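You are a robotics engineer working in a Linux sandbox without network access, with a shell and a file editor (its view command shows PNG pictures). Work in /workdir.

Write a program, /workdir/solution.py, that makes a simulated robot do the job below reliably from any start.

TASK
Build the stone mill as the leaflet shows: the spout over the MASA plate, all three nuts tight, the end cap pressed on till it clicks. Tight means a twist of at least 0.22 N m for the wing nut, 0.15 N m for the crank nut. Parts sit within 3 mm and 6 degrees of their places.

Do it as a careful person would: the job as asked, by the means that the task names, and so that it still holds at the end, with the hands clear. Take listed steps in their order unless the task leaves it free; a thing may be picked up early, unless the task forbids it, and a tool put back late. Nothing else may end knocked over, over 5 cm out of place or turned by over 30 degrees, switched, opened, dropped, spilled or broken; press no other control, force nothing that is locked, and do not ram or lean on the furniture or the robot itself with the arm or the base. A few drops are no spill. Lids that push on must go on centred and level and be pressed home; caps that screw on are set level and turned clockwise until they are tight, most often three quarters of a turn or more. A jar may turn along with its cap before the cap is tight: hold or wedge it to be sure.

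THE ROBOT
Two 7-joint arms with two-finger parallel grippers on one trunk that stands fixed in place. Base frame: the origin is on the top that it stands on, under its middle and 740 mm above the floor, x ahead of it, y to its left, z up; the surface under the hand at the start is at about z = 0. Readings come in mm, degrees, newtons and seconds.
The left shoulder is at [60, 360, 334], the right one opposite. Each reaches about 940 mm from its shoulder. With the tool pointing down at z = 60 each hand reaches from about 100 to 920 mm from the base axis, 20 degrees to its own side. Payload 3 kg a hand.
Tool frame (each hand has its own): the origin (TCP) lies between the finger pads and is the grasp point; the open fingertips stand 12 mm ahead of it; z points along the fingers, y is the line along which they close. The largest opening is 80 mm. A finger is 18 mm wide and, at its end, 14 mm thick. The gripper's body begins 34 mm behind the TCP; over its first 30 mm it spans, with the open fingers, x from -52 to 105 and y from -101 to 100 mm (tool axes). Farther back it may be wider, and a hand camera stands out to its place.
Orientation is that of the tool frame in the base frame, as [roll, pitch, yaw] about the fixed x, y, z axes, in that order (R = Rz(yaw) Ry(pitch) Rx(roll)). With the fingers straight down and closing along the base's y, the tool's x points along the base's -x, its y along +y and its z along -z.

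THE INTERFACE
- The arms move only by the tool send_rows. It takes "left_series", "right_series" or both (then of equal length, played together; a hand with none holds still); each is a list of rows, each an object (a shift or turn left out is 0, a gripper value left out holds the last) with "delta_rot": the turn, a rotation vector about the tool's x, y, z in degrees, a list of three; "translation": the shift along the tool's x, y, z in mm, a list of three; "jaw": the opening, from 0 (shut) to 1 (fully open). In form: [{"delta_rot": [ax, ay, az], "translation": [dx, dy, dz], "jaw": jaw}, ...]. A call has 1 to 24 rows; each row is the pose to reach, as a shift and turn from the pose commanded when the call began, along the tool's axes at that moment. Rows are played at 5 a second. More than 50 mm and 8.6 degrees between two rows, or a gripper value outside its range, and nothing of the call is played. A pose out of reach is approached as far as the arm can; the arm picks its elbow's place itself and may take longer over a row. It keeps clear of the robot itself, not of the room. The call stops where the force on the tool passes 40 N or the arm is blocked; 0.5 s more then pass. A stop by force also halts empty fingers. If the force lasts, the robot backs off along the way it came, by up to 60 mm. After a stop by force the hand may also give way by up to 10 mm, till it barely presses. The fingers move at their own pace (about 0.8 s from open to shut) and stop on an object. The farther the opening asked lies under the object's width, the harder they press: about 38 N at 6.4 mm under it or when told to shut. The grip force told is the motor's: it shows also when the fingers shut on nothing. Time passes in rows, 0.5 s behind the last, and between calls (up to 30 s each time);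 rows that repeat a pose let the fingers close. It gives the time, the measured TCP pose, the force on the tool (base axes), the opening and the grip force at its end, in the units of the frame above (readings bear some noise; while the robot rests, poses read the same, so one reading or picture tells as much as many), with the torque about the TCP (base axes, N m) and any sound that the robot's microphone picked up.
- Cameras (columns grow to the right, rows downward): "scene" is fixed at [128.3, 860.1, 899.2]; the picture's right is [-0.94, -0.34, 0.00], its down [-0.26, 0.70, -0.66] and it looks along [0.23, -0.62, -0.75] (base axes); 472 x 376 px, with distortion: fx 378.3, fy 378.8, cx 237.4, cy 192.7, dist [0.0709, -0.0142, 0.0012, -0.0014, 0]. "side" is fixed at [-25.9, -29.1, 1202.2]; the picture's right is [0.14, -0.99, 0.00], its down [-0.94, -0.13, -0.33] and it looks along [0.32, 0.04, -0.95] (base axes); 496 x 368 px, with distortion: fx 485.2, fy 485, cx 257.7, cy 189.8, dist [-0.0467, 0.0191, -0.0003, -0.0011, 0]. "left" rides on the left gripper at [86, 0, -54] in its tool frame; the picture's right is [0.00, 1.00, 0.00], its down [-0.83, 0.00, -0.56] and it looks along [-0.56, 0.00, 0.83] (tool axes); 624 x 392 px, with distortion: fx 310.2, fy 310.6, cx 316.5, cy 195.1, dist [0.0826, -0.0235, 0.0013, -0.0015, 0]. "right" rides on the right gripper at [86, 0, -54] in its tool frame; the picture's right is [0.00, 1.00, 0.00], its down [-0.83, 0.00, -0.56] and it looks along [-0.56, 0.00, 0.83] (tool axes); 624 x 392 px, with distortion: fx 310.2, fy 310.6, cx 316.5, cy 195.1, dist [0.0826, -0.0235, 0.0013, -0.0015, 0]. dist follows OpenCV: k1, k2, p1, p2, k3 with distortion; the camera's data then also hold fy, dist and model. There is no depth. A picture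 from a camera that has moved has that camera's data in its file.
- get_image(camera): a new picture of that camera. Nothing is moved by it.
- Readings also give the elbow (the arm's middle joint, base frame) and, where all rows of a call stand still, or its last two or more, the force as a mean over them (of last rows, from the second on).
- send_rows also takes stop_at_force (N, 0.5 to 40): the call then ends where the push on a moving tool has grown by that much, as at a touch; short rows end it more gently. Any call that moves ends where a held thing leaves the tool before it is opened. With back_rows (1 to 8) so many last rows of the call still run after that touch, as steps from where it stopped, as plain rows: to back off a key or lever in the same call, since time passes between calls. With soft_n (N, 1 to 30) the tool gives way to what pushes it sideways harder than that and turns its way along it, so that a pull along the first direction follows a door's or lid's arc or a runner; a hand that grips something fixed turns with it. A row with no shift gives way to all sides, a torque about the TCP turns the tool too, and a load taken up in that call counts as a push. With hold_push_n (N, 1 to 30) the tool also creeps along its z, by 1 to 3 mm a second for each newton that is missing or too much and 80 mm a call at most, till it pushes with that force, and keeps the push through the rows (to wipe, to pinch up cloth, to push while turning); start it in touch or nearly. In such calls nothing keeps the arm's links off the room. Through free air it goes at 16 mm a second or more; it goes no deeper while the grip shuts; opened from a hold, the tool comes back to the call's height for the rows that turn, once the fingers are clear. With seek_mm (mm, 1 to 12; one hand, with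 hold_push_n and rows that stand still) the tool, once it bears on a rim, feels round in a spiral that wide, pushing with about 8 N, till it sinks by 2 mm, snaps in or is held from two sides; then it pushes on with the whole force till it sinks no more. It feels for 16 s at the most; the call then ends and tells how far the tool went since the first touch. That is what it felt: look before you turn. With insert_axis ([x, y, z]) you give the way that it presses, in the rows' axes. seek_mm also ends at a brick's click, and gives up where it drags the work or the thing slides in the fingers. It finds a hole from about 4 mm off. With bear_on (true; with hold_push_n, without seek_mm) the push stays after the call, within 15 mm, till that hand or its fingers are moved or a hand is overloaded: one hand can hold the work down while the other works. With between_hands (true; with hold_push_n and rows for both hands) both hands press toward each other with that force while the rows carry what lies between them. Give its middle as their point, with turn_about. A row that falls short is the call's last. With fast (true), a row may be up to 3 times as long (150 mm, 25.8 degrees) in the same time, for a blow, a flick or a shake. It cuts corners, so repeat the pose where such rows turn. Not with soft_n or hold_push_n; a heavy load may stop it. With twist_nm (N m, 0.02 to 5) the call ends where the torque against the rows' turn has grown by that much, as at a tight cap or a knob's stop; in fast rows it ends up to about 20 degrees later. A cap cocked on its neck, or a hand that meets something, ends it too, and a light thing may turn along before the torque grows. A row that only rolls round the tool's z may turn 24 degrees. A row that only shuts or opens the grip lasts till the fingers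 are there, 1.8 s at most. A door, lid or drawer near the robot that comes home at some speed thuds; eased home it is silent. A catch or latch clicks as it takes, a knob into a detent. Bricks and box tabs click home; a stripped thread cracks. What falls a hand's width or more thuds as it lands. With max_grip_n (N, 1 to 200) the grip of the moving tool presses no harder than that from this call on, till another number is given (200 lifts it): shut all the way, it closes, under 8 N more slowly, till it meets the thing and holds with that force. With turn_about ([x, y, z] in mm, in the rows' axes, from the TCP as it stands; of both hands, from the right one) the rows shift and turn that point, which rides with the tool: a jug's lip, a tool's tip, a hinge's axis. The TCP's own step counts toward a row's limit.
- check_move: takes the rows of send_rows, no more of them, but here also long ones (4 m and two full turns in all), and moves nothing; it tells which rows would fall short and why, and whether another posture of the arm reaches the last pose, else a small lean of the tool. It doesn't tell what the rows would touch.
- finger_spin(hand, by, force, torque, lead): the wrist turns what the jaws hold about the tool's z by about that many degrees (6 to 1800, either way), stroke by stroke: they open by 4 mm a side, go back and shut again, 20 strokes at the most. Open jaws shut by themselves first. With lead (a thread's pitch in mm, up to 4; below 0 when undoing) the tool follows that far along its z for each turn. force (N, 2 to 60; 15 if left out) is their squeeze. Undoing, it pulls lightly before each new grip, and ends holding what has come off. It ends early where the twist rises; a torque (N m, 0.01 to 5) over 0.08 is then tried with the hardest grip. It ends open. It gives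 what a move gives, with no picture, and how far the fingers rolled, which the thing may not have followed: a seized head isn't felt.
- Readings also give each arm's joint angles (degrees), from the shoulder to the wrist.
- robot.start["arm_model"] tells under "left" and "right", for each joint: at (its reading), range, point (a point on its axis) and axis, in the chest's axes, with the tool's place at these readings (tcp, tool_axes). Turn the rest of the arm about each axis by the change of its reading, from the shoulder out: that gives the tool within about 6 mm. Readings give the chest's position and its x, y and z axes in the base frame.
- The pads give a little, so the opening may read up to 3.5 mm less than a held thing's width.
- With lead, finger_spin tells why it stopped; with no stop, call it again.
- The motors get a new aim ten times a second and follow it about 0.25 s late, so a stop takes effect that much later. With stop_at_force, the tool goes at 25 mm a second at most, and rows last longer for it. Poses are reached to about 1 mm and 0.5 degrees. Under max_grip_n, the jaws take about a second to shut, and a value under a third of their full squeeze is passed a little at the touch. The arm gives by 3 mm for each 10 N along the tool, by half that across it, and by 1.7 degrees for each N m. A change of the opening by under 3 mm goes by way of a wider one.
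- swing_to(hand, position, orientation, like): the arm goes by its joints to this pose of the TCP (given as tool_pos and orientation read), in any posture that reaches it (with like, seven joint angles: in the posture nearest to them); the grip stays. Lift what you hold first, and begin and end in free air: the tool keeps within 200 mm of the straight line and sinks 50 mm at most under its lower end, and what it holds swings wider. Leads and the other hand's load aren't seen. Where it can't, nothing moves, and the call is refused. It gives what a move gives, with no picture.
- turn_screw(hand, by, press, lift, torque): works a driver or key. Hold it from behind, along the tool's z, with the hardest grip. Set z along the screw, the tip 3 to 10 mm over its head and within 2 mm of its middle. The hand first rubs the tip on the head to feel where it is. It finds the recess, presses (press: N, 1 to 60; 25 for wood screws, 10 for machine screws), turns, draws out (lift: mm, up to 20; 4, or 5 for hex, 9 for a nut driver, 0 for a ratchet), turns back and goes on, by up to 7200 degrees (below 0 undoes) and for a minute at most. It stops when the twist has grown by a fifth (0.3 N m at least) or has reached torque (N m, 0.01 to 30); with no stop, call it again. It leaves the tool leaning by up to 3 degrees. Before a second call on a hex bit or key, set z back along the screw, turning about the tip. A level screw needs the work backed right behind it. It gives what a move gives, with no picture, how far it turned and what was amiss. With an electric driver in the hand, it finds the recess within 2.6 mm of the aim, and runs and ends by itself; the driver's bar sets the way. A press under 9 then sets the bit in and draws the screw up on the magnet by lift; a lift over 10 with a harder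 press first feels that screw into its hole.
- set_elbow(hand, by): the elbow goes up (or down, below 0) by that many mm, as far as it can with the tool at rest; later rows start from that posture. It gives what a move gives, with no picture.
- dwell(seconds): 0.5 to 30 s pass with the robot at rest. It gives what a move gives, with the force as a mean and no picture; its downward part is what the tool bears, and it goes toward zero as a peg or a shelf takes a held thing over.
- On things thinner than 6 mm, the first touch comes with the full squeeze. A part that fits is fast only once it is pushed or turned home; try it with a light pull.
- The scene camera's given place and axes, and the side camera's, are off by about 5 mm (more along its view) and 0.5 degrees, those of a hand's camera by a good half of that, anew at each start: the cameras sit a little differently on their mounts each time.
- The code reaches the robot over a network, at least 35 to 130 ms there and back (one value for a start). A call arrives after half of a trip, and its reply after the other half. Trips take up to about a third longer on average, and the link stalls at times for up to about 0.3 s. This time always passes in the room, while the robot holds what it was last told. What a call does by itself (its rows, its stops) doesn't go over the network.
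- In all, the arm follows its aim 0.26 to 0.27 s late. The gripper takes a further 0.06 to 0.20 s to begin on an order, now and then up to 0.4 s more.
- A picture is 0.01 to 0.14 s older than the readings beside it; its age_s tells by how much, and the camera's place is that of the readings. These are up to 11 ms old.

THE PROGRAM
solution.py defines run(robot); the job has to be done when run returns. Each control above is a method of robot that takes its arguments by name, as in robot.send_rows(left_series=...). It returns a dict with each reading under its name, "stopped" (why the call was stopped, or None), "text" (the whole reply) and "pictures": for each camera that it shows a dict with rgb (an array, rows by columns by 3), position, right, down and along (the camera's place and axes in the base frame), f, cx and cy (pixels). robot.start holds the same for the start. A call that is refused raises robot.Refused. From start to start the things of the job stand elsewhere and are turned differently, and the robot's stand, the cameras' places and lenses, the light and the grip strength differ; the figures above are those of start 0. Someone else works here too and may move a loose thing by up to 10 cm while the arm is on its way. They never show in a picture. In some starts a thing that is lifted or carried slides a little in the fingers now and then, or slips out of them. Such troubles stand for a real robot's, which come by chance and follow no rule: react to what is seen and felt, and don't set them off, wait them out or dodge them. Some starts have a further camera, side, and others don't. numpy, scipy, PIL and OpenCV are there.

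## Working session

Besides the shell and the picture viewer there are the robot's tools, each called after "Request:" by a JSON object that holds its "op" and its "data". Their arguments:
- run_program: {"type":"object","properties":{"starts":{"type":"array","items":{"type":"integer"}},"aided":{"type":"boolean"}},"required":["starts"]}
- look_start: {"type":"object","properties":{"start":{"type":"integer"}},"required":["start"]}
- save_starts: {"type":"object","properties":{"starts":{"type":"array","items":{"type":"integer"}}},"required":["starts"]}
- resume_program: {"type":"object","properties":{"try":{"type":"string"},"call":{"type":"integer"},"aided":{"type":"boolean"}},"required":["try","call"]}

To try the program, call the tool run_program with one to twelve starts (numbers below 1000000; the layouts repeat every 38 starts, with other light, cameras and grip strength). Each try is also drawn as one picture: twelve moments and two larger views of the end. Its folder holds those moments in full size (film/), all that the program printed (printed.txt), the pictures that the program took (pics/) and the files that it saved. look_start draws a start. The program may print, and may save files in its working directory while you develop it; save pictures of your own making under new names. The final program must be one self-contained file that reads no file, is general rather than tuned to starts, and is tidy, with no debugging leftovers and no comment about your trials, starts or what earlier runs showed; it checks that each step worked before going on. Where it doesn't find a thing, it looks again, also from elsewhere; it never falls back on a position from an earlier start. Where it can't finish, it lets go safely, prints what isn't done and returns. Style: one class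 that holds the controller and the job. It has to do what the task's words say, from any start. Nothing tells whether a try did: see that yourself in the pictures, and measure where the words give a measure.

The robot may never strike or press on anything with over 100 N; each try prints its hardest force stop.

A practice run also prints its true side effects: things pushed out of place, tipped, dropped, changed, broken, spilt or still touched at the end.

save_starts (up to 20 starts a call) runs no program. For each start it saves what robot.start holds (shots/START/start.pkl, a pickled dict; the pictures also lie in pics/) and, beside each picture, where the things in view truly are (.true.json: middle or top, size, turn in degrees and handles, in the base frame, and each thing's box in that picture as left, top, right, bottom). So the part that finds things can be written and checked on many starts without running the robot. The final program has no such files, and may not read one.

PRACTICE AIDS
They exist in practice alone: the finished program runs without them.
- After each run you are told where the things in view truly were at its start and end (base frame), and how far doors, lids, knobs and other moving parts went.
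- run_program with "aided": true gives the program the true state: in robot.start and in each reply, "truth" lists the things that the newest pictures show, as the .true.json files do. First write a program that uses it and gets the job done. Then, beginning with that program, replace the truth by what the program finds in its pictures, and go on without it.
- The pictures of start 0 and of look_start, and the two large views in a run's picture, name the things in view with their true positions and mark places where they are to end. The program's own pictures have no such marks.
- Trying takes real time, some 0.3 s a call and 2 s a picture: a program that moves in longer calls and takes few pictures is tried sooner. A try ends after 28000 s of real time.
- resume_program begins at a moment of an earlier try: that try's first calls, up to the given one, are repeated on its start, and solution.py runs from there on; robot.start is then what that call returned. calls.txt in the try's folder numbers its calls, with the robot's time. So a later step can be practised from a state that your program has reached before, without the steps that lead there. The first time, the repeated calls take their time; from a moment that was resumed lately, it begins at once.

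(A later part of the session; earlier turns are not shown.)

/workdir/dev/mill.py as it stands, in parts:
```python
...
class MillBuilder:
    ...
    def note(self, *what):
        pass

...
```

```bash
cd /workdir; cat dev/build.py dev/lint.py dev/hook_base.py dev/stats.py dev/lg.py; python3 dev/build.py final; python3 dev/lint.py
```

```text
import glob,sys,re
src=''.join(open(f).read() for f in sorted(glob.glob('/workdir/src/*.py')))
open('/workdir/dev/mill.py','w').write(src)
clean=re.sub(r'(?m)^ *self\.note\(.*\n','',src).replace('    def note(self, *what):\n        pass\n\n','')
assert 'note(' not in clean
open('/workdir/dev/clean.py','w').write(clean)
if len(sys.argv)>1:
    open('/workdir/solution.py','w').write(clean if sys.argv[1]=='final' else src+open(sys.argv[1]).read())
import ast,re,sys
s=open('/workdir/dev/clean.py').read();t=ast.parse(s)
for f in ast.walk(t):
    if isinstance(f,ast.FunctionDef):
        st={n.id for n in ast.walk(f) if isinstance(n,ast.Name) and isinstance(n.ctx,ast.Store)}|{a.arg for a in f.args.args}
        ld={n.id for n in ast.walk(f) if isinstance(n,ast.Name) and isinstance(n.ctx,ast.Load)}
        u=st-ld-{'_','self'}
        if u:print('unused in',f.name,u)
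        if len(re.findall(r'\b'+f.name+r'\b',s))<2:print('never called',f.name)
for n in t.body:
    if isinstance(n,ast.Assign):
        for x in ast.walk(n.targets[0]):
            if isinstance(x,ast.Name) and len(re.findall(r'\b'+x.id+r'\b',s))<2:print('unused const',x.id)
print(len(s.split('\n')),'lines; longest',max(map(len,s.split('\n'))),'; >130:',sum(len(l)>130 for l in s.split('\n')),'>120:',sum(len(l)>120 for l in s.split('\n')))


import pickle,time,os,json,sys,traceback
np.set_printoptions(precision=1,suppress=True,linewidth=200)
LOG=open('log.txt','w') if os.path.basename(os.getcwd())!='workdir' else sys.stdout
def log(*a):print(*a,file=LOG,flush=True)
KEYS=('mount','bias','base','parts','fixtures','wall','clutter','load','extra')
class Dev(MillBuilder):
    nv=0;nc=0;tag='';extra=None
    def call(self,control,**a):
        t=time.time();h=a.get('hand') or ('left' if 'left_series' in a else 'right');t0=self.state['t']
        try:r=super().call(control,**a)
        except self.robot.Refused as e:
            log('  REFUSED',control,e);raise
        self.nc+=1;s=self.state
        x={k:v for k,v in a.items() if 'series' not in k and k not in('hand','position','orientation','like')}
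        if control=='swing_to':x=f"like{np.array(a['like'])} q{self.joints(h)}"
        if control=='send_rows':r0=a[h+'_series'];x=f"n{len(r0)} {np.array(r0[-1]['translation'])}{np.array(r0[-1]['delta_rot'])} {x or ''}"
        tx=' '.join(l for l in r['text'].split('\n') if not any(l.startswith(k) for k in('left_','right_','chest','t: ','stopped (')) and 'joints allow' not in l)
        log(f"  #{self.nc} {s['t']:.1f} {control[:5]} {h[0]} {x or ''} -> {s[h+'_tool_pos']} {s[h+'_orientation']} F{s[h+'_force']} M{s[h+'_moment']} o{s[h+'_opening']} g{s[h+'_grip_force']} {r['stopped'] or ''} {tx[:400]}")
        return r
    def look(self,hand):
        v=super().look(hand);self.nc+=1
        v.tag=self.tag+'-'+sys._getframe(1).f_code.co_name
        d={k:x for k,x in vars(v).items() if k!='tones'};d['rgb']=cv2.imencode('.png',v.rgb)[1]
        d['world']={n:(p.pose,p.seated) for n,p in self.parts.items()};d['load']={h:l and (l.part.name,l.pose) for h,l in self.load.items()};d['base']=self.base
        pickle.dump(d,open(f'v{self.nc:03d}_{v.tag.replace(" ","")}.pkl','wb'));log(f'  #{self.nc} look',hand,v.tag)
        return v
    def save(self,name):
        pickle.dump({'nc':self.nc,'st':{k:v for k,v in self.state.items() if k not in('pictures','truth')},**{k:getattr(self,k) for k in KEYS}},open(f'ck_{name.replace(" ","")}.pkl','wb'));log('CHECKPOINT',name,self.nc)
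    def restore(self,f):
        d=pickle.load(open(f,'rb'))
        for k,v in d.items():setattr(self,k,v)
        self.bias={h:np.eye(4) for h in self.HANDS}
        for p in self.parts.values():
            for k,v in vars(self.new_part(p.name)).items():
                if k in('kind','shape') or not hasattr(p,k):setattr(p,k,v)
    def inspect(self,part):
        self.tag=part.name;r=super().inspect(part);log('INSPECT',part.name,part.proven,None if part.pose is None or not r else round(self.score(part,r),2),None if part.pose is None else (part.pose[:2,3],round(yaw_of(part.pose),1)));return r
    def note(self,*a):
        if a[0]=='TROUBLE':print(f"{self.state['t']:.0f}s",a[1]);self.ntr=getattr(self,'ntr',0)+1;self.save(f'trouble{self.ntr}')
        log('   ',*[np.round(x,2).tolist() if isinstance(x,(np.ndarray,float,np.floating)) else x for x in a])
    def persist(self,part,work):
        self.tag=part.name;log('PART',part.name);super().persist(part,work);self.save(part.name+('' if part.seated else '_aside'))
    def cheat(self):
        s=self.s=int(os.getcwd().split('_start')[1].split('/')[0]);w=pickle.load(open('/workdir/dev/worlds.pkl','rb'))[s%38]
        self.base=w['base'];self.wall=w['wall'];bx,by=self.base[:2,3]
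        self.fixtures={'base':(BASE,self.base),'leaflet':(LEAFLET,w['leaflet']),'div':(solid(block((-96,96),(-55,2),(0,88)),lathe([(0,102),(52,60)],190,-194),lathe([(0,90),(58,60)],-60,-179)),shift(bx+30,by-506))}
        for n,P in w['parts'].items():self.parts[n].pose=P;self.parts[n].proven=True
        self.park('right');views=[]
        for h,k in(('left',1),('right',-1)):
            for d in((-100,120*k,0),(60,0,0),(-60,-60*k,0)):views+=self.look_from_above([h],self.base[:3,3]+d,380)
        self.calibrate(views);self.fixtures['base']=(BASE,self.base);log('CAL',self.base[:2,3],yaw_of(self.base),[untwist(m) for m in self.mount.values()]);self.save('cheat')
TN={'trough':('masa trough',(-14.5,0,12)),'bed stone':('bed stone',(0,0,15)),'runner stone':('runner stone',(0,0,22)),'feed worm':('feed worm',(0,0,25)),'hopper':('corn hopper',(0,0,27)),'bridge':('mill bridge',(0,0,6)),'bush':('bearing bush',(0,0,11)),'crank':('mill crank',(-37.5,0,37)),'grip':('crank grip',(0,0,27.5)),'wing nut':('wing nut',(0,0,10.5)),'crank nut':('crank nut',(0,0,8)),'end cap':('end cap',(0,0,8)),'spindle':('mill spindle',(0,0,95))}
class Spy:
    def __init__(s,r):s.r=r;s.truth=None
    def __getattr__(s,k):return getattr(s.r,k)
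    def get_image(s,**a):
        x=s.r.get_image(**a);s.truth=x.get('truth');return x
def tline(b,part,pose):
    T=getattr(b.robot,'truth',None)
    if not T or pose is None:return ''
    n,c=TN[part.sort];c=apply(pose,c);ts=[t for t in T if t['name']==n]
    if not ts:return f'{part.name}:unseen'
    t=min(ts,key=lambda t:norm(t['centre']-c))
    return f"{part.name}: true-bel{np.array(t['centre'])-c} @{np.array(t['centre'])-b.base[:3,3]} yaw{t['yaw']:.0f}/{yaw_of(pose):.1f} tilt{t['tilt']}/{tilt_of(pose):.1f} z{t['foot_top_z']}"
def truthlog(b,*names):
    o=[tline(b,l.part,b.carried(h)) for h,l in b.load.items() if l]+[tline(b,b.parts[n],b.parts[n].pose) for n in names]
    if any(o):log('    TRUE',' | '.join(o))
def _wrap(name,after):
    f=getattr(MillBuilder,name)
    def g(self,*a,**k):
        r=f(self,*a,**k);after(self,*a);return r
    setattr(Dev,name,g)
_wrap('sight_mate',lambda b,v:truthlog(b,*[n for n in('spindle','crank') if b.parts[n].seated][-1:]))
_wrap('check_seat',lambda b,p,*a:truthlog(b,p.name,*['spindle']*(b.parts['spindle'].seated and p.name!='spindle')))
_wrap('find_crank',lambda b:truthlog(b,'crank','crank nut'))
_wrap('tighten',lambda b,p,*a:truthlog(b,p.name))
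def chain(b,names):
    for n in names:
        p=b.parts[n]
        try:b.persist(p,b.fit_part)
        except Exception as e:
            log('FAILED',n,repr(e),traceback.format_exc() if not isinstance(e,Trouble) else '');print('FAILED',n,e)
            for h,l in b.load.items():
                if l:b.look(h);truthlog(b)
            return False
    return True
import sys,glob,re,ast
for d in sorted(sum((glob.glob(f'/workdir/runs/{r}_start*') for r in sys.argv[1:]),[])):
    try:L=open(d+'/log.txt').read().split('\n')
    except OSError:continue
    part=None;out=[];last=None;st={};tot={}
    for l in L:
        s=l.strip()
        if s.startswith('PART'):part=s[5:]
        if s.startswith('stroke'):
            m=re.match(r'stroke (\S+) (\S+) (\S+) (\[.*?\]) (\[.*?\]) (\[.*?\]) (\S+) (.*)',s);last=m;tot[part]=tot.get(part,0)+float(m[2])
        if s.startswith('nut lies at'):
            z=ast.literal_eval(re.search(r'\[.*?\]',s)[0])[2]
            out.append(f"{part[:5]}:{tot[part]:.0f}deg lim{last[3]} Mz{ast.literal_eval(last[5])[2]} {'stop' if 'None' not in last[8] else 'nostop'} z{z:.1f}")
        if s.startswith('felt'):
            k=int(s.split()[1])
            if k:st[part]=st.get(part,0)+1
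    print(d.split('/')[-1],' | '.join(out),st)
import sys,re,glob
f=f'/workdir/runs/{sys.argv[1]}/log.txt';a=sys.argv[2] if len(sys.argv)>2 else '';b=sys.argv[3] if len(sys.argv)>3 else None
full=len(sys.argv)>4
on=not a;n=0
for l in open(f):
    if not on and a in l:on=True
    elif on and b and b in l:break
    if not on:continue
    l=l.rstrip()
    if ' swing ' in l and 'stopped' not in l:n+=1;continue
    if n:print(f'  ({n} swings)');n=0
    if ' look ' in l:l=' '.join(l.split()[:2])
    l=re.sub(r'stopped \(\w+ hand\): ','STOP ',l).replace('(the readings are from after the stop); the commanded pose is now the measured one','').replace('send_ ','').replace("'stop_at_force'",'saf')
    l=re.sub(r"stops so far: .*? N","",l)
    l=re.sub(r'(left|right)? ?joints allow.*?\]','',l)
    l=re.sub(r'\s+',' ',l).replace('[ ','[').replace(', ',' ')
    if not full:
        if l.startswith(' #') and 'look' not in l and 'STOP' not in l and 'seek' not in l and 'spin' not in l and 'finge' not in l:continue
        if ' look' in l:continue
    print(re.sub(r'head pan tilt: \[[^]]*\]','',l)[:330])
never called __init__
2449 lines; longest 155 ; >130: 24 >120: 92
```

```bash
cd /workdir; awk 'length>120 && $0 !~ /self.note\(/ {print FILENAME":"FNR": "$0}' src/*.py | sed 's/^src\///' | cut -c1-200; python3 -c "import black" ; python3 -c "import yapf"; python3 -c "import autopep8"; python3 -c "import pycodestyle"; cat dev/sub.py
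```

```text
b_parts.py:23:              *post(POST_Y), *post(-POST_Y), bore([(4, 6.35), (31, 6.35)], through=False), bore([(31, 7.4), (34, 7.4)], through=False),
b_parts.py:29: SPINDLE = solid(lathe([(0, 4.5), (2.5, 6), (49, 6)]), square([(49, 6), (122, 6), (124, 5)]), lathe([(124, 6), (162, 6)]),
b_parts.py:32:                bore([(0, 21), (43.6, 21)]), block((-21.5, 21.5), (-4.9, 4.9), (2, 13.9)), square([(2, 10.3), (14, 10.3)]),
b_parts.py:35: HOPPER = solid(lathe([(0, 29.5), (18.5, 29.5), (50, 58.9), (54, 58.9)]), bore([(0, 26.3), (18.5, 26.3), (50, 54.4), (54, 54.4)]))
b_parts.py:38: BUSH = solid(lathe([(0, 7.8), (2.5, 7.8)]), lathe([(2.5, 9), (13, 9)]), lathe([(13, 14), (22, 14)]), bore([(0, 6.2), (22, 6.2)]))
c_arm.py:128:     for swivel, roll, flex in ((0, 0, 60), (0, 70, 60), (0, -70, 60), (55, 0, 60), (-55, 0, 60), (55, 90, 60), (-55, -90, 60),
c_arm.py:146: HAND_HULL = np.vstack([row_of_balls((0, -70, -70), (0, 70, -70), 42, 35), row_of_balls((0, -35, -8), (0, 35, -8), 25, 35),
c_arm.py:147:                        row_of_balls((0, 0, -135), (0, 0, -245), 50, 55), row_of_balls((0, -70, -125), (0, 70, -125), 32, 140),
d_vision.py:131:                 found.append(np.array([np.c_[x + r * c, piece.y + r * s, z], ones * unit(np.array([slope * c, slope * s, 1])),
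d_vision.py:218:     slopes = np.hstack([[100 * ((project(sight[0], apply(moved[k], sight[1])) - pixels) * normals).sum(1) for moved in poses[1:]]
d_vision.py:228:         near = np.exp(ndimage.grey_dilation(np.log(merit + 1e-3), structure=np.log(bell)[None], mode="constant", cval=-7))
e_find.py:52:                     cv2.fillConvexPoly(mask, cv2.convexHull(project(view, points[points[:, 2] > 10]).astype(np.int32)), 1)
e_find.py:116:             both, either = both + np.minimum(shares, inside[near]).sum(), either + np.maximum(shares, inside[near]).sum()
e_find.py:128:         sights = [(view, *seen_edges(view, shape, ahead @ twist(values) @ after, finger_bodies(view.tool, view.opening) + list(others)))
e_find.py:135:             values = values + search_edges(sights, lambda six: before[shown] @ twist(values + six) @ after, spread / 2 ** stage)
e_find.py:165:         contrasts.append(np.clip(sample(light, pixels + 2 * normals) - sample(light, pixels - 2 * normals), -0.5, 0.5).mean(1))
e_find.py:182:     """The cells in or by patches that are too large for a small part, and in which no view shows the table top or a known body."""
e_find.py:184:         view.bare = cv2.erode((bare_table(view) & view.open | covered(view, known, 3)).astype(np.float32), np.ones((3, 3)))
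f_kinds.py:55:     skin = np.vstack([outline(piece, section, 3)[0] for piece in shape.lofts if not piece.hole for section in piece.sections])
f_kinds.py:84:     "runner stone": kind(RUNNER, (GREY, RED), 26, 90, round_pinches(29, 52, (42, 62), (42, 62), 5, cost=-1.5) + round_pinches(29, 52, (0, 20), ()), 0),
f_kinds.py:99:     "feed worm": kind(WORM, (GREY,), 42, 90, round_pinches(30, 25, (44, 56), (44, 56), 5, cost=-1.5) + round_pinches(24, 25, LEANS, ()), 0),
f_kinds.py:107: RAKES = [pinch((0, 26, over(3, lean)), -90 if lean > 0 else 90, lean, 50, abs(lean) / 20) for lean in (-5, -15, -25, 15, 30, 40)]
f_kinds.py:109: DRAWS = {"bridge": [([turned(grasp, side) for grasp in RAKES], shift(y=way if side else -way)) for side, way in product(SIDES, (45, 70))],
f_kinds.py:127:     sort.slack = {"trough": 1.2, "bed stone": 1.5, "runner stone": 10, "feed worm": 8, "crank": 8, "bridge": 0.5}.get(name, 0)
f_kinds.py:129:     sort.leeway = {"spindle": (18, 5, 25), "bridge": (8, 5, 20), "wing nut": (3, 25, 25), "trough": (3, 4, 0), "bed stone": (2, 3, 0), "hopper": (2, 4, 0),
f_kinds.py:130:                    "crank": (3, 5, 0), "runner stone": (3, 15, 8), "feed worm": (4.5, 15, 4), "grip": (4.5, 15, 3)}.get(name, (5, 15, 25))
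f_kinds.py:141:     out = np.c_[radius * shares * np.cos(angles), radius * shares * np.sin(angles), slack * np.sin(np.arange(1, count + 1) * 2 * np.pi / count)]
m_motion.py:142:         """The least gap between balls and the room, for each of n placings; being in unseen space counts as a small gap."""
m_motion.py:146:             gap = np.minimum(gap, np.max([self.base[0, 3] + ahead - x, aside - np.abs(y - self.base[1, 3]), z - height], 0))
m_motion.py:168:         gap = np.minimum(gap, (body_distance(self.stand[:1], middles[:, trunk], radii[trunk] + 40) - radii[trunk]).min(1))
m_motion.py:205:         cost = cost + np.abs(first - self.joints(hand)).sum(1) / 2000 + np.maximum(-arm.side * chains[owner, 0, 1, 3] - 80, 0) / 100
m_motion.py:224:             steps = np.repeat([lift, step, 0 * step], 20, 0) + self.random.normal(size=(60, 7)) * np.tile(np.arange(20), 3)[:, None] / 7
m_motion.py:287:             way.append(next((pair[1] for pair in pairs if self.passable(hand, nodes[pair], gaps[pair], margin)), way[-1] + 1))
m_motion.py:315:             if norm(np.subtract(*link_balls(self.arms[hand], np.array([self.joints(hand), way[end]]))), axis=1).max() > 30:
m_motion.py:343:         """Takes the best suited of the hands to the best of several tool poses; returns that hand, if any gets there."""
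n_see.py:5:         """A list with a clear view of the point, as near to the height and the first elevation as an arm gets; or an empty one."""
n_see.py:7:         poses = np.array([viewpoint(point, far * height / np.sin(np.radians(steep)), steep, bearing) for far, steep, bearing in ways])
n_see.py:18:         return [view for spot in spots for view in self.look_from_above([self.HANDS[int(spot[1] < divide)]], spot, height)]
n_see.py:31:             for hand, spot in (("left", (350, 300, 0)), ("right", (350, -50, 0)), ("left", (400, 550, 0)), ("right", (400, -300, 0))):
n_see.py:89:             fits.append((support * overlap(views, part.shape, pose, sort.colours) * (0.9 if sort.righted else 1), sort, pose))
n_see.py:100:             seeds = [middle @ turn(z=angle) @ inv(middle) @ part.pose @ shift(z=z) for angle in SIDES for z in (-12, 0, 12)]
n_see.py:104:         part.pose = max((fit_pose(views, part.shape, seed, spread, others) for seed in seeds), key=lambda fit: fit[1])[0]
n_see.py:112:         return support * max(overlap(views, part.shape, part.pose, part.kind.colours), 2 * (support - 0.27) * (part.sort == "wing nut"))
n_see.py:115:         """Looks for a part that isn't where it was: where it was last seen or held, in the mill, then all over the table."""
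n_see.py:149:         fits = [(*fit_pose(views, part.shape, raised(seat, height), (1.5, 1.5, 3 if height else 1.2, 1.5, 1.5, 5), others), seat, height)
n_see.py:181:             sights = [(view, *seen_edges(view, BASE, inv(view.camera) @ self.base, finger_bodies(view.tool, view.opening)))
n_see.py:186:                 mounts = {hand: self.mount[hand] @ twist(six) for hand, six in zip(self.HANDS, values[3:].reshape(2, 6))}
n_see.py:205:             if eye[0] < -110 and in_picture(view, pixels).all() and sample(view.open.astype(np.float32), pixels).min() > 0.5:
n_see.py:219:             self.fixtures["leaflet"] = (LEAFLET, fit_pose(best_views(views, pose[:3, 3], 6), LEAFLET, pose, ON_TABLE)[0])
n_see.py:235:                 found.append(Record(kind=sort, pose=pose, score=support * overlap(near, sort.shape, pose, sort.colours)))
n_see.py:239:         """Gives the parts the poses that suit the views best, the large ones first; it searches around a point if given."""
n_see.py:263:                     if norm((spot - b.shape.middle)[:2] / (b.shape.high - b.shape.low)[:2]) < 0.5 and b.sort != "spindle":
n_see.py:284:         distances = np.minimum(ndimage.distance_transform_edt(~filled) * cell - cell / 2, 100) if filled.any() else filled + 100.0
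n_see.py:289:         return Record(name=name, sort=sort, kind=KINDS[sort], shape=KINDS[sort].shape, pose=None, seated=False, on_mill=False,
o_plan.py:20:                                 self.gaps(placed_balls(placed, HAND_BALLS), HAND_BALLS[:, 3], near + loose + self.guards),
o_plan.py:21:                                 (body_distance(itself, placed_balls(local, HAND_BALLS), 60) - HAND_BALLS[:, 3]).min(1) + 3], 0)
o_plan.py:33:         chains = np.stack([raised(tools[first[roomy]], height) for height in np.linspace(rise, 0, int(rise / 70) + 2)], 1)
o_plan.py:39:             costs[self.HANDS.index(hand)] += 3 * np.exp(-norm(apart[:, :3, 3], axis=1) / 60 - 3 * (3 - apart[:, :3, :3].trace(0, 1, 2)))
o_plan.py:40:         return Record(poses=poses, grasps=grasps, costs=costs[:, same].reshape(size), joints=joints[:, same].reshape(*size, 7))
o_plan.py:44:         """The grasp slid, turned, set off sideways and leaned by shares of its leeway; it draws the part along as it shuts."""
o_plan.py:57:         """The handiest ways to take the part from where it lies; if the usual grasps are hard, roomier ones are bred from them."""
o_plan.py:63:         parents, changes, grasps = self.random.integers(len(upper), size=1200), self.random.uniform(-1, 1, (1200, 4)), []
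o_plan.py:67:             gap = self.grasp_gaps(part, np.array([part.pose] * len(brood)), np.array([part.pose @ grasp.pose for grasp in brood]),
o_plan.py:76:         """The best way to draw a part over the table to where it can be grasped: the bridge from behind, the spindle by an end."""
o_plan.py:81:             room = self.gaps(placed_balls(there[None], balls), balls[:, 3], self.bodies([part.name]) + self.stand, -500)[0]
o_plan.py:120:             costs = np.array([max(self.plan_pair(pose @ turn(z=drift)).cost for drift in (-8, 3)) for pose in step.poses])
o_plan.py:129:         """The best transfer of the held part to one of the poses, just as it sits in the fingers unless a grasp is given."""
o_plan.py:135:         return Record(hand=hand, grasp=grasp, pose=poses[costs.argmin()], place_joints=joints[costs.argmin()], cost=costs.min())
o_plan.py:144:         room = self.gaps(placed_balls(poses.reshape(-1, 4, 4), balls), balls[:, 3] + 20, bodies, -500).reshape(len(spots), -1)
o_plan.py:153:         """The best transfer to a spot on the table from which the seat can be reached; its cost is that of both ways."""
o_plan.py:156:             onward = self.transfer_costs(self.stations(part, poses, ends.grasps, self.pick_rise(part)), ends).min((0, 2, 3))
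o_plan.py:167:         """The best postures for one hand to turn the crank nut while the other forks the pin of a crank at this pose."""
o_plan.py:170:         rolls = np.array([[raised(nut @ grasp.pose, 50)] + [nut @ grasp.pose @ turn(z=share * NUT_STROKE) for share in (0, 0.8, 0, -0.8)]
o_plan.py:185:                     best = Record(hand=hand, helper=helper, grasp=grasps[i], pose=nut, pick_joints=above[i], fork=FORKS[k],
o_plan.py:200:         poses = [shift(*spot) @ turn(z=yaw) @ pose for spot, yaw, pose in product(spots, range(0, 360, 30), part.kind.righted)]
o_plan.py:215:         """The loose part without which this one would be the easiest to take, or else the nearest; None if there is none near."""
q_work.py:14:         base, support = fit_pose([view], BASE, self.base, (1.2, 1.2, 1, 0.12, 0.12, 0.12), screens, shift(*view.tool[:3, 3]), 1)
q_work.py:34:                 fits = [self.fit_held(view, turn(y=angle) @ load.seen, (3, 0.5, 3, pivot / 3, max(pivot, abs(angle) / 4), pivot / 2.5), 2)
q_work.py:111:         """Picks the part up as suits the stations best, and returns the plan; if it is hemmed in, a neighbour is moved away."""
q_work.py:137:         """Takes the held part to above its place, or to another of the poses if it has slid; returns the place and a view."""
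q_work.py:158:         self.glide(hand, *[(self.holding(hand, raised(pose, height)), pace) for height, pace in ((7, 5), (-4, 1))], stop_at_force=3)
q_work.py:170:         """The crank's pose near this yaw that suits the views best, and its support; it droops until its nut is tight."""
q_work.py:187:             spindle.pose = fit_pose([view], SPINDLE, upright, (0.3, 0.3, 0.1, lean, lean, 6), self.bodies(["spindle"]) + held)[0]
q_work.py:201:                 views += [self.localise(view) for view in self.look_from_above(self.HANDS, hub[:3, 3], height, elevations)]
q_work.py:227:             rows = int(np.clip((height - seat[2, 3]) / (0.4 * sort.push) + (1 if sort.short else 3), 3, 12 if sort.push < 4 else 20))
q_work.py:231:                 offsets = np.tile(np.clip(self.random.normal(size=3), -2, 2) * (1, 1, slack) * min(0.4 + 0.12 * stalls, 2), (7, 1))
q_work.py:274:             self.glide(hand, (self.holding(hand, shift(*step.way[-1] + (0, 0, height) - seat[:3, 3]) @ seat), 10), **options)
q_work.py:328:         A weak grip slides round on a tight nut, so less twist is asked each time, though always more than the task does.
q_work.py:352:         spots = self.stations(part, [part.pose], [grasp for grasp in part.kind.grasps if grasp.exact], self.pick_rise(part))
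q_work.py:387:         fits = [fit_pose([view], part.shape, raised(part.pose, home + height - part.pose[2, 3]), (1, 1, 1.5, 0.1, 0.1, 15),
q_work.py:462:         """Puts the held part down on the open table; if it has swung too far in the fingers, the table swings it back."""
q_work.py:513:                 cost = self.plan_direct(part, ends).cost - ends.costs.min() if part.sort == "spindle" else self.hold_cost(part)
def sub(f,a,b,n=1):
    f='/workdir/src/'+f if '/' not in f else f
    s=open(f).read();assert s.count(a)>=1,(f,a);open(f,'w').write(s.replace(a,b) if n==0 else s.replace(a,b,n))
def cut(f,a,b,new=''):
    f='/workdir/src/'+f if '/' not in f else f
    s=open(f).read();i=s.index(a);j=s.index(b,i+1);open(f,'w').write(s[:i]+new+s[j:])Traceback (most recent call last):
  File "<string>", line 1, in <module>
    import black
ModuleNotFoundError: No module named 'black'
Traceback (most recent call last):
  File "<string>", line 1, in <module>
    import yapf
ModuleNotFoundError: No module named 'yapf'
Traceback (most recent call last):
  File "<string>", line 1, in <module>
    import autopep8
ModuleNotFoundError: No module named 'autopep8'
Traceback (most recent call last):
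  File "<string>", line 1, in <module>
    import pycodestyle
ModuleNotFoundError: No module named 'pycodestyle'
```

```bash
cd /workdir; cp -r src dev/src_bak_039; cat > dev/wrap.py <<'EOF'
import tokenize,io,ast,glob,sys
W=120
def wrap(src):
    left=[]
    while True:
        lines=src.split('\n')
        long=[i for i,l in enumerate(lines) if len(l)>W and 'self.note(' not in l and l not in left]
        if not long:return src,left
        i=long[0];l=lines[i]
        stack=[];c=[];prev=None
        for t in tokenize.generate_tokens(io.StringIO(src).readline):
            if t.start[0]>i+1:break
            if t.type in(tokenize.NL,tokenize.NEWLINE,tokenize.INDENT,tokenize.DEDENT):continue
            if t.start[0]==i+1 and stack and prev and prev.start[0]==i+1:
                r=None
                if t.string=='for':r=0
                elif prev.string==',' and not stack[-1][2]:r=1
                elif t.string in('if','else','and','or'):r=1.5
                elif t.string in '+-' and t.type==tokenize.OP and l[t.start[1]-1]==' ' and l[t.end[1]]==' ':r=2
                elif t.string in('*','@','|','&') and l[t.start[1]-1]==' ' and l[t.end[1]]==' ':r=3
                if r is not None and stack[-1][1]!='sub':
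                    a=l[:t.start[1]].rstrip();b=' '*(stack[-1][0]+1)+l[t.start[1]:]
                    if len(a)<=W and len(b)<=W:c.append((len(stack)*4+r,-len(a) if len(b.strip())>22 else 0,a,b,len(stack),stack[-1][0]))
            if t.type==tokenize.OP and t.string in '([{':
                stack.append([t.start[1],'sub' if t.string=='[' and prev and prev.end==t.start and prev.string not in '([{*' and l[:t.start[1]][-3:]!='.c_' and l[:t.start[1]][-3:]!='.r_' else '',False])
            elif t.type==tokenize.OP and t.string in ')]}':stack.pop()
            elif t.string=='for' and stack:stack[-1][2]=True
            prev=t
        if c and min(c)[5]<72:
            lines[i:i+1]=min(c)[2:4];src='\n'.join(lines)
        else:left.append(l)
if __name__=='__main__':
    fs=sorted(glob.glob('/workdir/src/*.py'))
    whole=''.join(open(f).read()+f'#@@{k}\n' for k,f in enumerate(fs))
    new,left=wrap(whole)
    assert ast.dump(ast.parse(new))==ast.dump(ast.parse(whole))
    import re
    for f,s in zip(fs,re.split(r'#@@\d+\n',new)):open(f,'w').write(s)
    print('\n'.join(left))
EOF
python3 dev/wrap.py; diff -r dev/src_bak_039 src | grep '^>' | cut -c1-140
```

```text
    """The cells in or by patches that are too large for a small part, and in which no view shows the table top or a known body."""
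        """The least gap between balls and the room, for each of n placings; being in unseen space counts as a small gap."""
        cost = cost + np.abs(first - self.joints(hand)).sum(1) / 2000 + np.maximum(-arm.side * chains[owner, 0, 1, 3] - 80, 0) / 100
        """Takes the best suited of the hands to the best of several tool poses; returns that hand, if any gets there."""
        """A list with a clear view of the point, as near to the height and the first elevation as an arm gets; or an empty one."""
        """Looks for a part that isn't where it was: where it was last seen or held, in the mill, then all over the table."""
        """Gives the parts the poses that suit the views best, the large ones first; it searches around a point if given."""
        """The grasp slid, turned, set off sideways and leaned by shares of its leeway; it draws the part along as it shuts."""
        """The handiest ways to take the part from where it lies; if the usual grasps are hard, roomier ones are bred from them."""
        """The best way to draw a part over the table to where it can be grasped: the bridge from behind, the spindle by an end."""
        """The best transfer of the held part to one of the poses, just as it sits in the fingers unless a grasp is given."""
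        """The best transfer to a spot on the table from which the seat can be reached; its cost is that of both ways."""
        """The best postures for one hand to turn the crank nut while the other forks the pin of a crank at this pose."""
        """The loose part without which this one would be the easiest to take, or else the nearest; None if there is none near."""
        """Picks the part up as suits the stations best, and returns the plan; if it is hemmed in, a neighbour is moved away."""
        """Takes the held part to above its place, or to another of the poses if it has slid; returns the place and a view."""
        """The crank's pose near this yaw that suits the views best, and its support; it droops until its nut is tight."""
        A weak grip slides round on a tight nut, so less twist is asked each time, though always more than the task does.
        """Puts the held part down on the open table; if it has swung too far in the fingers, the table swings it back."""
                cost = self.plan_direct(part, ends).cost - ends.costs.min() if part.sort == "spindle" else self.hold_cost(part)
>              *post(POST_Y), *post(-POST_Y), bore([(4, 6.35), (31, 6.35)], through=False),
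>              bore([(31, 7.4), (34, 7.4)], through=False),
> SPINDLE = solid(lathe([(0, 4.5), (2.5, 6), (49, 6)]), square([(49, 6), (122, 6), (124, 5)]),
>                 lathe([(124, 6), (162, 6)]),
>                bore([(0, 21), (43.6, 21)]), block((-21.5, 21.5), (-4.9, 4.9), (2, 13.9)),
>                square([(2, 10.3), (14, 10.3)]),
> HOPPER = solid(lathe([(0, 29.5), (18.5, 29.5), (50, 58.9), (54, 58.9)]),
>                bore([(0, 26.3), (18.5, 26.3), (50, 54.4), (54, 54.4)]))
> BUSH = solid(lathe([(0, 7.8), (2.5, 7.8)]), lathe([(2.5, 9), (13, 9)]), lathe([(13, 14), (22, 14)]),
>              bore([(0, 6.2), (22, 6.2)]))
>     for swivel, roll, flex in ((0, 0, 60), (0, 70, 60), (0, -70, 60), (55, 0, 60), (-55, 0, 60),
>                                (55, 90, 60), (-55, -90, 60),
> HAND_HULL = np.vstack([row_of_balls((0, -70, -70), (0, 70, -70), 42, 35),
>                        row_of_balls((0, -35, -8), (0, 35, -8), 25, 35),
>                        row_of_balls((0, 0, -135), (0, 0, -245), 50, 55),
>                        row_of_balls((0, -70, -125), (0, 70, -125), 32, 140),
>                 found.append(np.array([np.c_[x + r * c, piece.y + r * s, z],
>                                        ones * unit(np.array([slope * c, slope * s, 1])),
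>     slopes = np.hstack([[100 * ((project(sight[0], apply(moved[k], sight[1])) - pixels) * normals).sum(1)
>                          for moved in poses[1:]]
>         near = np.exp(ndimage.grey_dilation(np.log(merit + 1e-3), structure=np.log(bell)[None],
>                                             mode="constant", cval=-7))
>                     cv2.fillConvexPoly(mask,
>                                        cv2.convexHull(project(view, points[points[:, 2] > 10]).astype(np.int32)), 1)
>             both, either = both + np.minimum(shares,
>                                              inside[near]).sum(), either + np.maximum(shares, inside[near]).sum()
>         sights = [(view, *seen_edges(view, shape, ahead @ twist(values) @ after,
>                                      finger_bodies(view.tool, view.opening) + list(others)))
>             values = values + search_edges(sights,
>                                            lambda six: before[shown] @ twist(values + six) @ after, spread / 2 ** stage)
>         contrasts.append(np.clip(sample(light, pixels + 2 * normals) - sample(light, pixels - 2 * normals),
>                                  -0.5, 0.5).mean(1))
>         view.bare = cv2.erode((bare_table(view) & view.open | covered(view, known, 3)).astype(np.float32),
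>                               np.ones((3, 3)))
>     skin = np.vstack([outline(piece, section, 3)[0] for piece in shape.lofts if not piece.hole
>                       for section in piece.sections])
>     "runner stone": kind(RUNNER, (GREY, RED), 26, 90, round_pinches(29, 52, (42, 62), (42, 62), 5, cost=-1.5)
>                          + round_pinches(29, 52, (0, 20), ()), 0),
>     "feed worm": kind(WORM, (GREY,), 42, 90,
>                       round_pinches(30, 25, (44, 56), (44, 56), 5, cost=-1.5) + round_pinches(24, 25, LEANS, ()), 0),
> RAKES = [pinch((0, 26, over(3, lean)), -90 if lean > 0 else 90, lean, 50, abs(lean) / 20)
>          for lean in (-5, -15, -25, 15, 30, 40)]
> DRAWS = {"bridge": [([turned(grasp, side) for grasp in RAKES], shift(y=way if side else -way))
>                     for side, way in product(SIDES, (45, 70))],
>     sort.slack = {"trough": 1.2, "bed stone": 1.5, "runner stone": 10, "feed worm": 8, "crank": 8,
>                   "bridge": 0.5}.get(name, 0)
>     sort.leeway = {"spindle": (18, 5, 25), "bridge": (8, 5, 20), "wing nut": (3, 25, 25), "trough": (3, 4, 0),
>                    "bed stone": (2, 3, 0), "hopper": (2, 4, 0),
>                    "crank": (3, 5, 0), "runner stone": (3, 15, 8), "feed worm": (4.5, 15, 4),
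>                    "grip": (4.5, 15, 3)}.get(name, (5, 15, 25))
>     out = np.c_[radius * shares * np.cos(angles), radius * shares * np.sin(angles),
>                 slack * np.sin(np.arange(1, count + 1) * 2 * np.pi / count)]
>             gap = np.minimum(gap,
>                              np.max([self.base[0, 3] + ahead - x, aside - np.abs(y - self.base[1, 3]), z - height], 0))
>         gap = np.minimum(gap,
>                          (body_distance(self.stand[:1], middles[:, trunk], radii[trunk] + 40) - radii[trunk]).min(1))
>             steps = np.repeat([lift, step, 0 * step], 20,
>                               0) + self.random.normal(size=(60, 7)) * np.tile(np.arange(20), 3)[:, None] / 7
>             way.append(next((pair[1] for pair in pairs if self.passable(hand, nodes[pair], gaps[pair], margin)),
>                             way[-1] + 1))
>             if norm(np.subtract(*link_balls(self.arms[hand], np.array([self.joints(hand), way[end]]))),
>                     axis=1).max() > 30:
>         poses = np.array([viewpoint(point, far * height / np.sin(np.radians(steep)), steep, bearing)
>                           for far, steep, bearing in ways])
>         return [view for spot in spots
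>                 for view in self.look_from_above([self.HANDS[int(spot[1] < divide)]], spot, height)]
>             for hand, spot in (("left", (350, 300, 0)), ("right", (350, -50, 0)), ("left", (400, 550, 0)),
>                                ("right", (400, -300, 0))):
>             fits.append((support * overlap(views, part.shape, pose, sort.colours) * (0.9 if sort.righted else 1),
>                          sort, pose))
>             seeds = [middle @ turn(z=angle) @ inv(middle) @ part.pose @ shift(z=z)
>                      for angle in SIDES for z in (-12, 0, 12)]
>         part.pose = max((fit_pose(views, part.shape, seed, spread, others) for seed in seeds),
>                         key=lambda fit: fit[1])[0]
>         return support * max(overlap(views, part.shape, part.pose, part.kind.colours),
>                              2 * (support - 0.27) * (part.sort == "wing nut"))
>         fits = [(*fit_pose(views, part.shape, raised(seat, height),
>                            (1.5, 1.5, 3 if height else 1.2, 1.5, 1.5, 5), others), seat, height)
>             sights = [(view,
>                        *seen_edges(view, BASE, inv(view.camera) @ self.base, finger_bodies(view.tool, view.opening)))
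>                 mounts = {hand: self.mount[hand] @ twist(six)
>                           for hand, six in zip(self.HANDS, values[3:].reshape(2, 6))}
>             if eye[0] < -110 and in_picture(view,
>                                             pixels).all() and sample(view.open.astype(np.float32), pixels).min() > 0.5:
>             self.fixtures["leaflet"] = (LEAFLET,
>                                         fit_pose(best_views(views, pose[:3, 3], 6), LEAFLET, pose, ON_TABLE)[0])
>                 found.append(Record(kind=sort, pose=pose,
>                                     score=support * overlap(near, sort.shape, pose, sort.colours)))
>                     if norm((spot - b.shape.middle)[:2] / (b.shape.high
>                                                            - b.shape.low)[:2]) < 0.5 and b.sort != "spindle":
>         distances = np.minimum(ndimage.distance_transform_edt(~filled) * cell - cell / 2,
>                                100) if filled.any() else filled + 100.0
>         return Record(name=name, sort=sort, kind=KINDS[sort], shape=KINDS[sort].shape, pose=None,
>                       seated=False, on_mill=False,
>                                 self.gaps(placed_balls(placed, HAND_BALLS), HAND_BALLS[:, 3],
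>                                           near + loose + self.guards),
>                                 (body_distance(itself, placed_balls(local, HAND_BALLS), 60) - HAND_BALLS[:, 3]).min(1)
>                                 + 3], 0)
>         chains = np.stack([raised(tools[first[roomy]], height) for height in np.linspace(rise, 0, int(rise / 70) + 2)],
>                           1)
>             costs[self.HANDS.index(hand)] += 3 * np.exp(-norm(apart[:, :3, 3], axis=1) / 60
>                                                         - 3 * (3 - apart[:, :3, :3].trace(0, 1, 2)))
>         return Record(poses=poses, grasps=grasps, costs=costs[:, same].reshape(size),
>                       joints=joints[:, same].reshape(*size, 7))
>         parents, changes, grasps = self.random.integers(len(upper),
>                                                         size=1200), self.random.uniform(-1, 1, (1200, 4)), []
>             gap = self.grasp_gaps(part, np.array([part.pose] * len(brood)),
>                                   np.array([part.pose @ grasp.pose for grasp in brood]),
>             room = self.gaps(placed_balls(there[None], balls), balls[:, 3],
>                              self.bodies([part.name]) + self.stand, -500)[0]
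>             costs = np.array([max(self.plan_pair(pose @ turn(z=drift)).cost for drift in (-8, 3))
>                               for pose in step.poses])
>         return Record(hand=hand, grasp=grasp, pose=poses[costs.argmin()],
>                       place_joints=joints[costs.argmin()], cost=costs.min())
>         room = self.gaps(placed_balls(poses.reshape(-1, 4, 4), balls), balls[:, 3] + 20, bodies,
>                          -500).reshape(len(spots), -1)
>             onward = self.transfer_costs(self.stations(part, poses, ends.grasps, self.pick_rise(part)),
>                                          ends).min((0, 2, 3))
>         rolls = np.array([[raised(nut @ grasp.pose, 50)]
>                           + [nut @ grasp.pose @ turn(z=share * NUT_STROKE) for share in (0, 0.8, 0, -0.8)]
>                     best = Record(hand=hand, helper=helper, grasp=grasps[i], pose=nut,
>                                   pick_joints=above[i], fork=FORKS[k],
>         poses = [shift(*spot) @ turn(z=yaw) @ pose
>                  for spot, yaw, pose in product(spots, range(0, 360, 30), part.kind.righted)]
>         base, support = fit_pose([view], BASE, self.base, (1.2, 1.2, 1, 0.12, 0.12, 0.12), screens,
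>                                  shift(*view.tool[:3, 3]), 1)
>                 fits = [self.fit_held(view, turn(y=angle) @ load.seen,
>                                       (3, 0.5, 3, pivot / 3, max(pivot, abs(angle) / 4), pivot / 2.5), 2)
>         self.glide(hand, *[(self.holding(hand, raised(pose, height)), pace) for height, pace in ((7, 5), (-4, 1))],
>                    stop_at_force=3)
>             spindle.pose = fit_pose([view], SPINDLE, upright, (0.3, 0.3, 0.1, lean, lean, 6),
>                                     self.bodies(["spindle"]) + held)[0]
>                 views += [self.localise(view)
>                           for view in self.look_from_above(self.HANDS, hub[:3, 3], height, elevations)]
>             rows = int(np.clip((height - seat[2, 3]) / (0.4 * sort.push) + (1 if sort.short else 3), 3,
>                                12 if sort.push < 4 else 20))
>                 offsets = np.tile(np.clip(self.random.normal(size=3), -2, 2) * (1, 1, slack)
>                                   * min(0.4 + 0.12 * stalls, 2), (7, 1))
>             self.glide(hand,
>                        (self.holding(hand, shift(*step.way[-1] + (0, 0, height) - seat[:3, 3]) @ seat), 10), **options)
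>         spots = self.stations(part, [part.pose],
>                               [grasp for grasp in part.kind.grasps if grasp.exact], self.pick_rise(part))
>         fits = [fit_pose([view], part.shape, raised(part.pose, home + height - part.pose[2, 3]),
>                          (1, 1, 1.5, 0.1, 0.1, 15),
```

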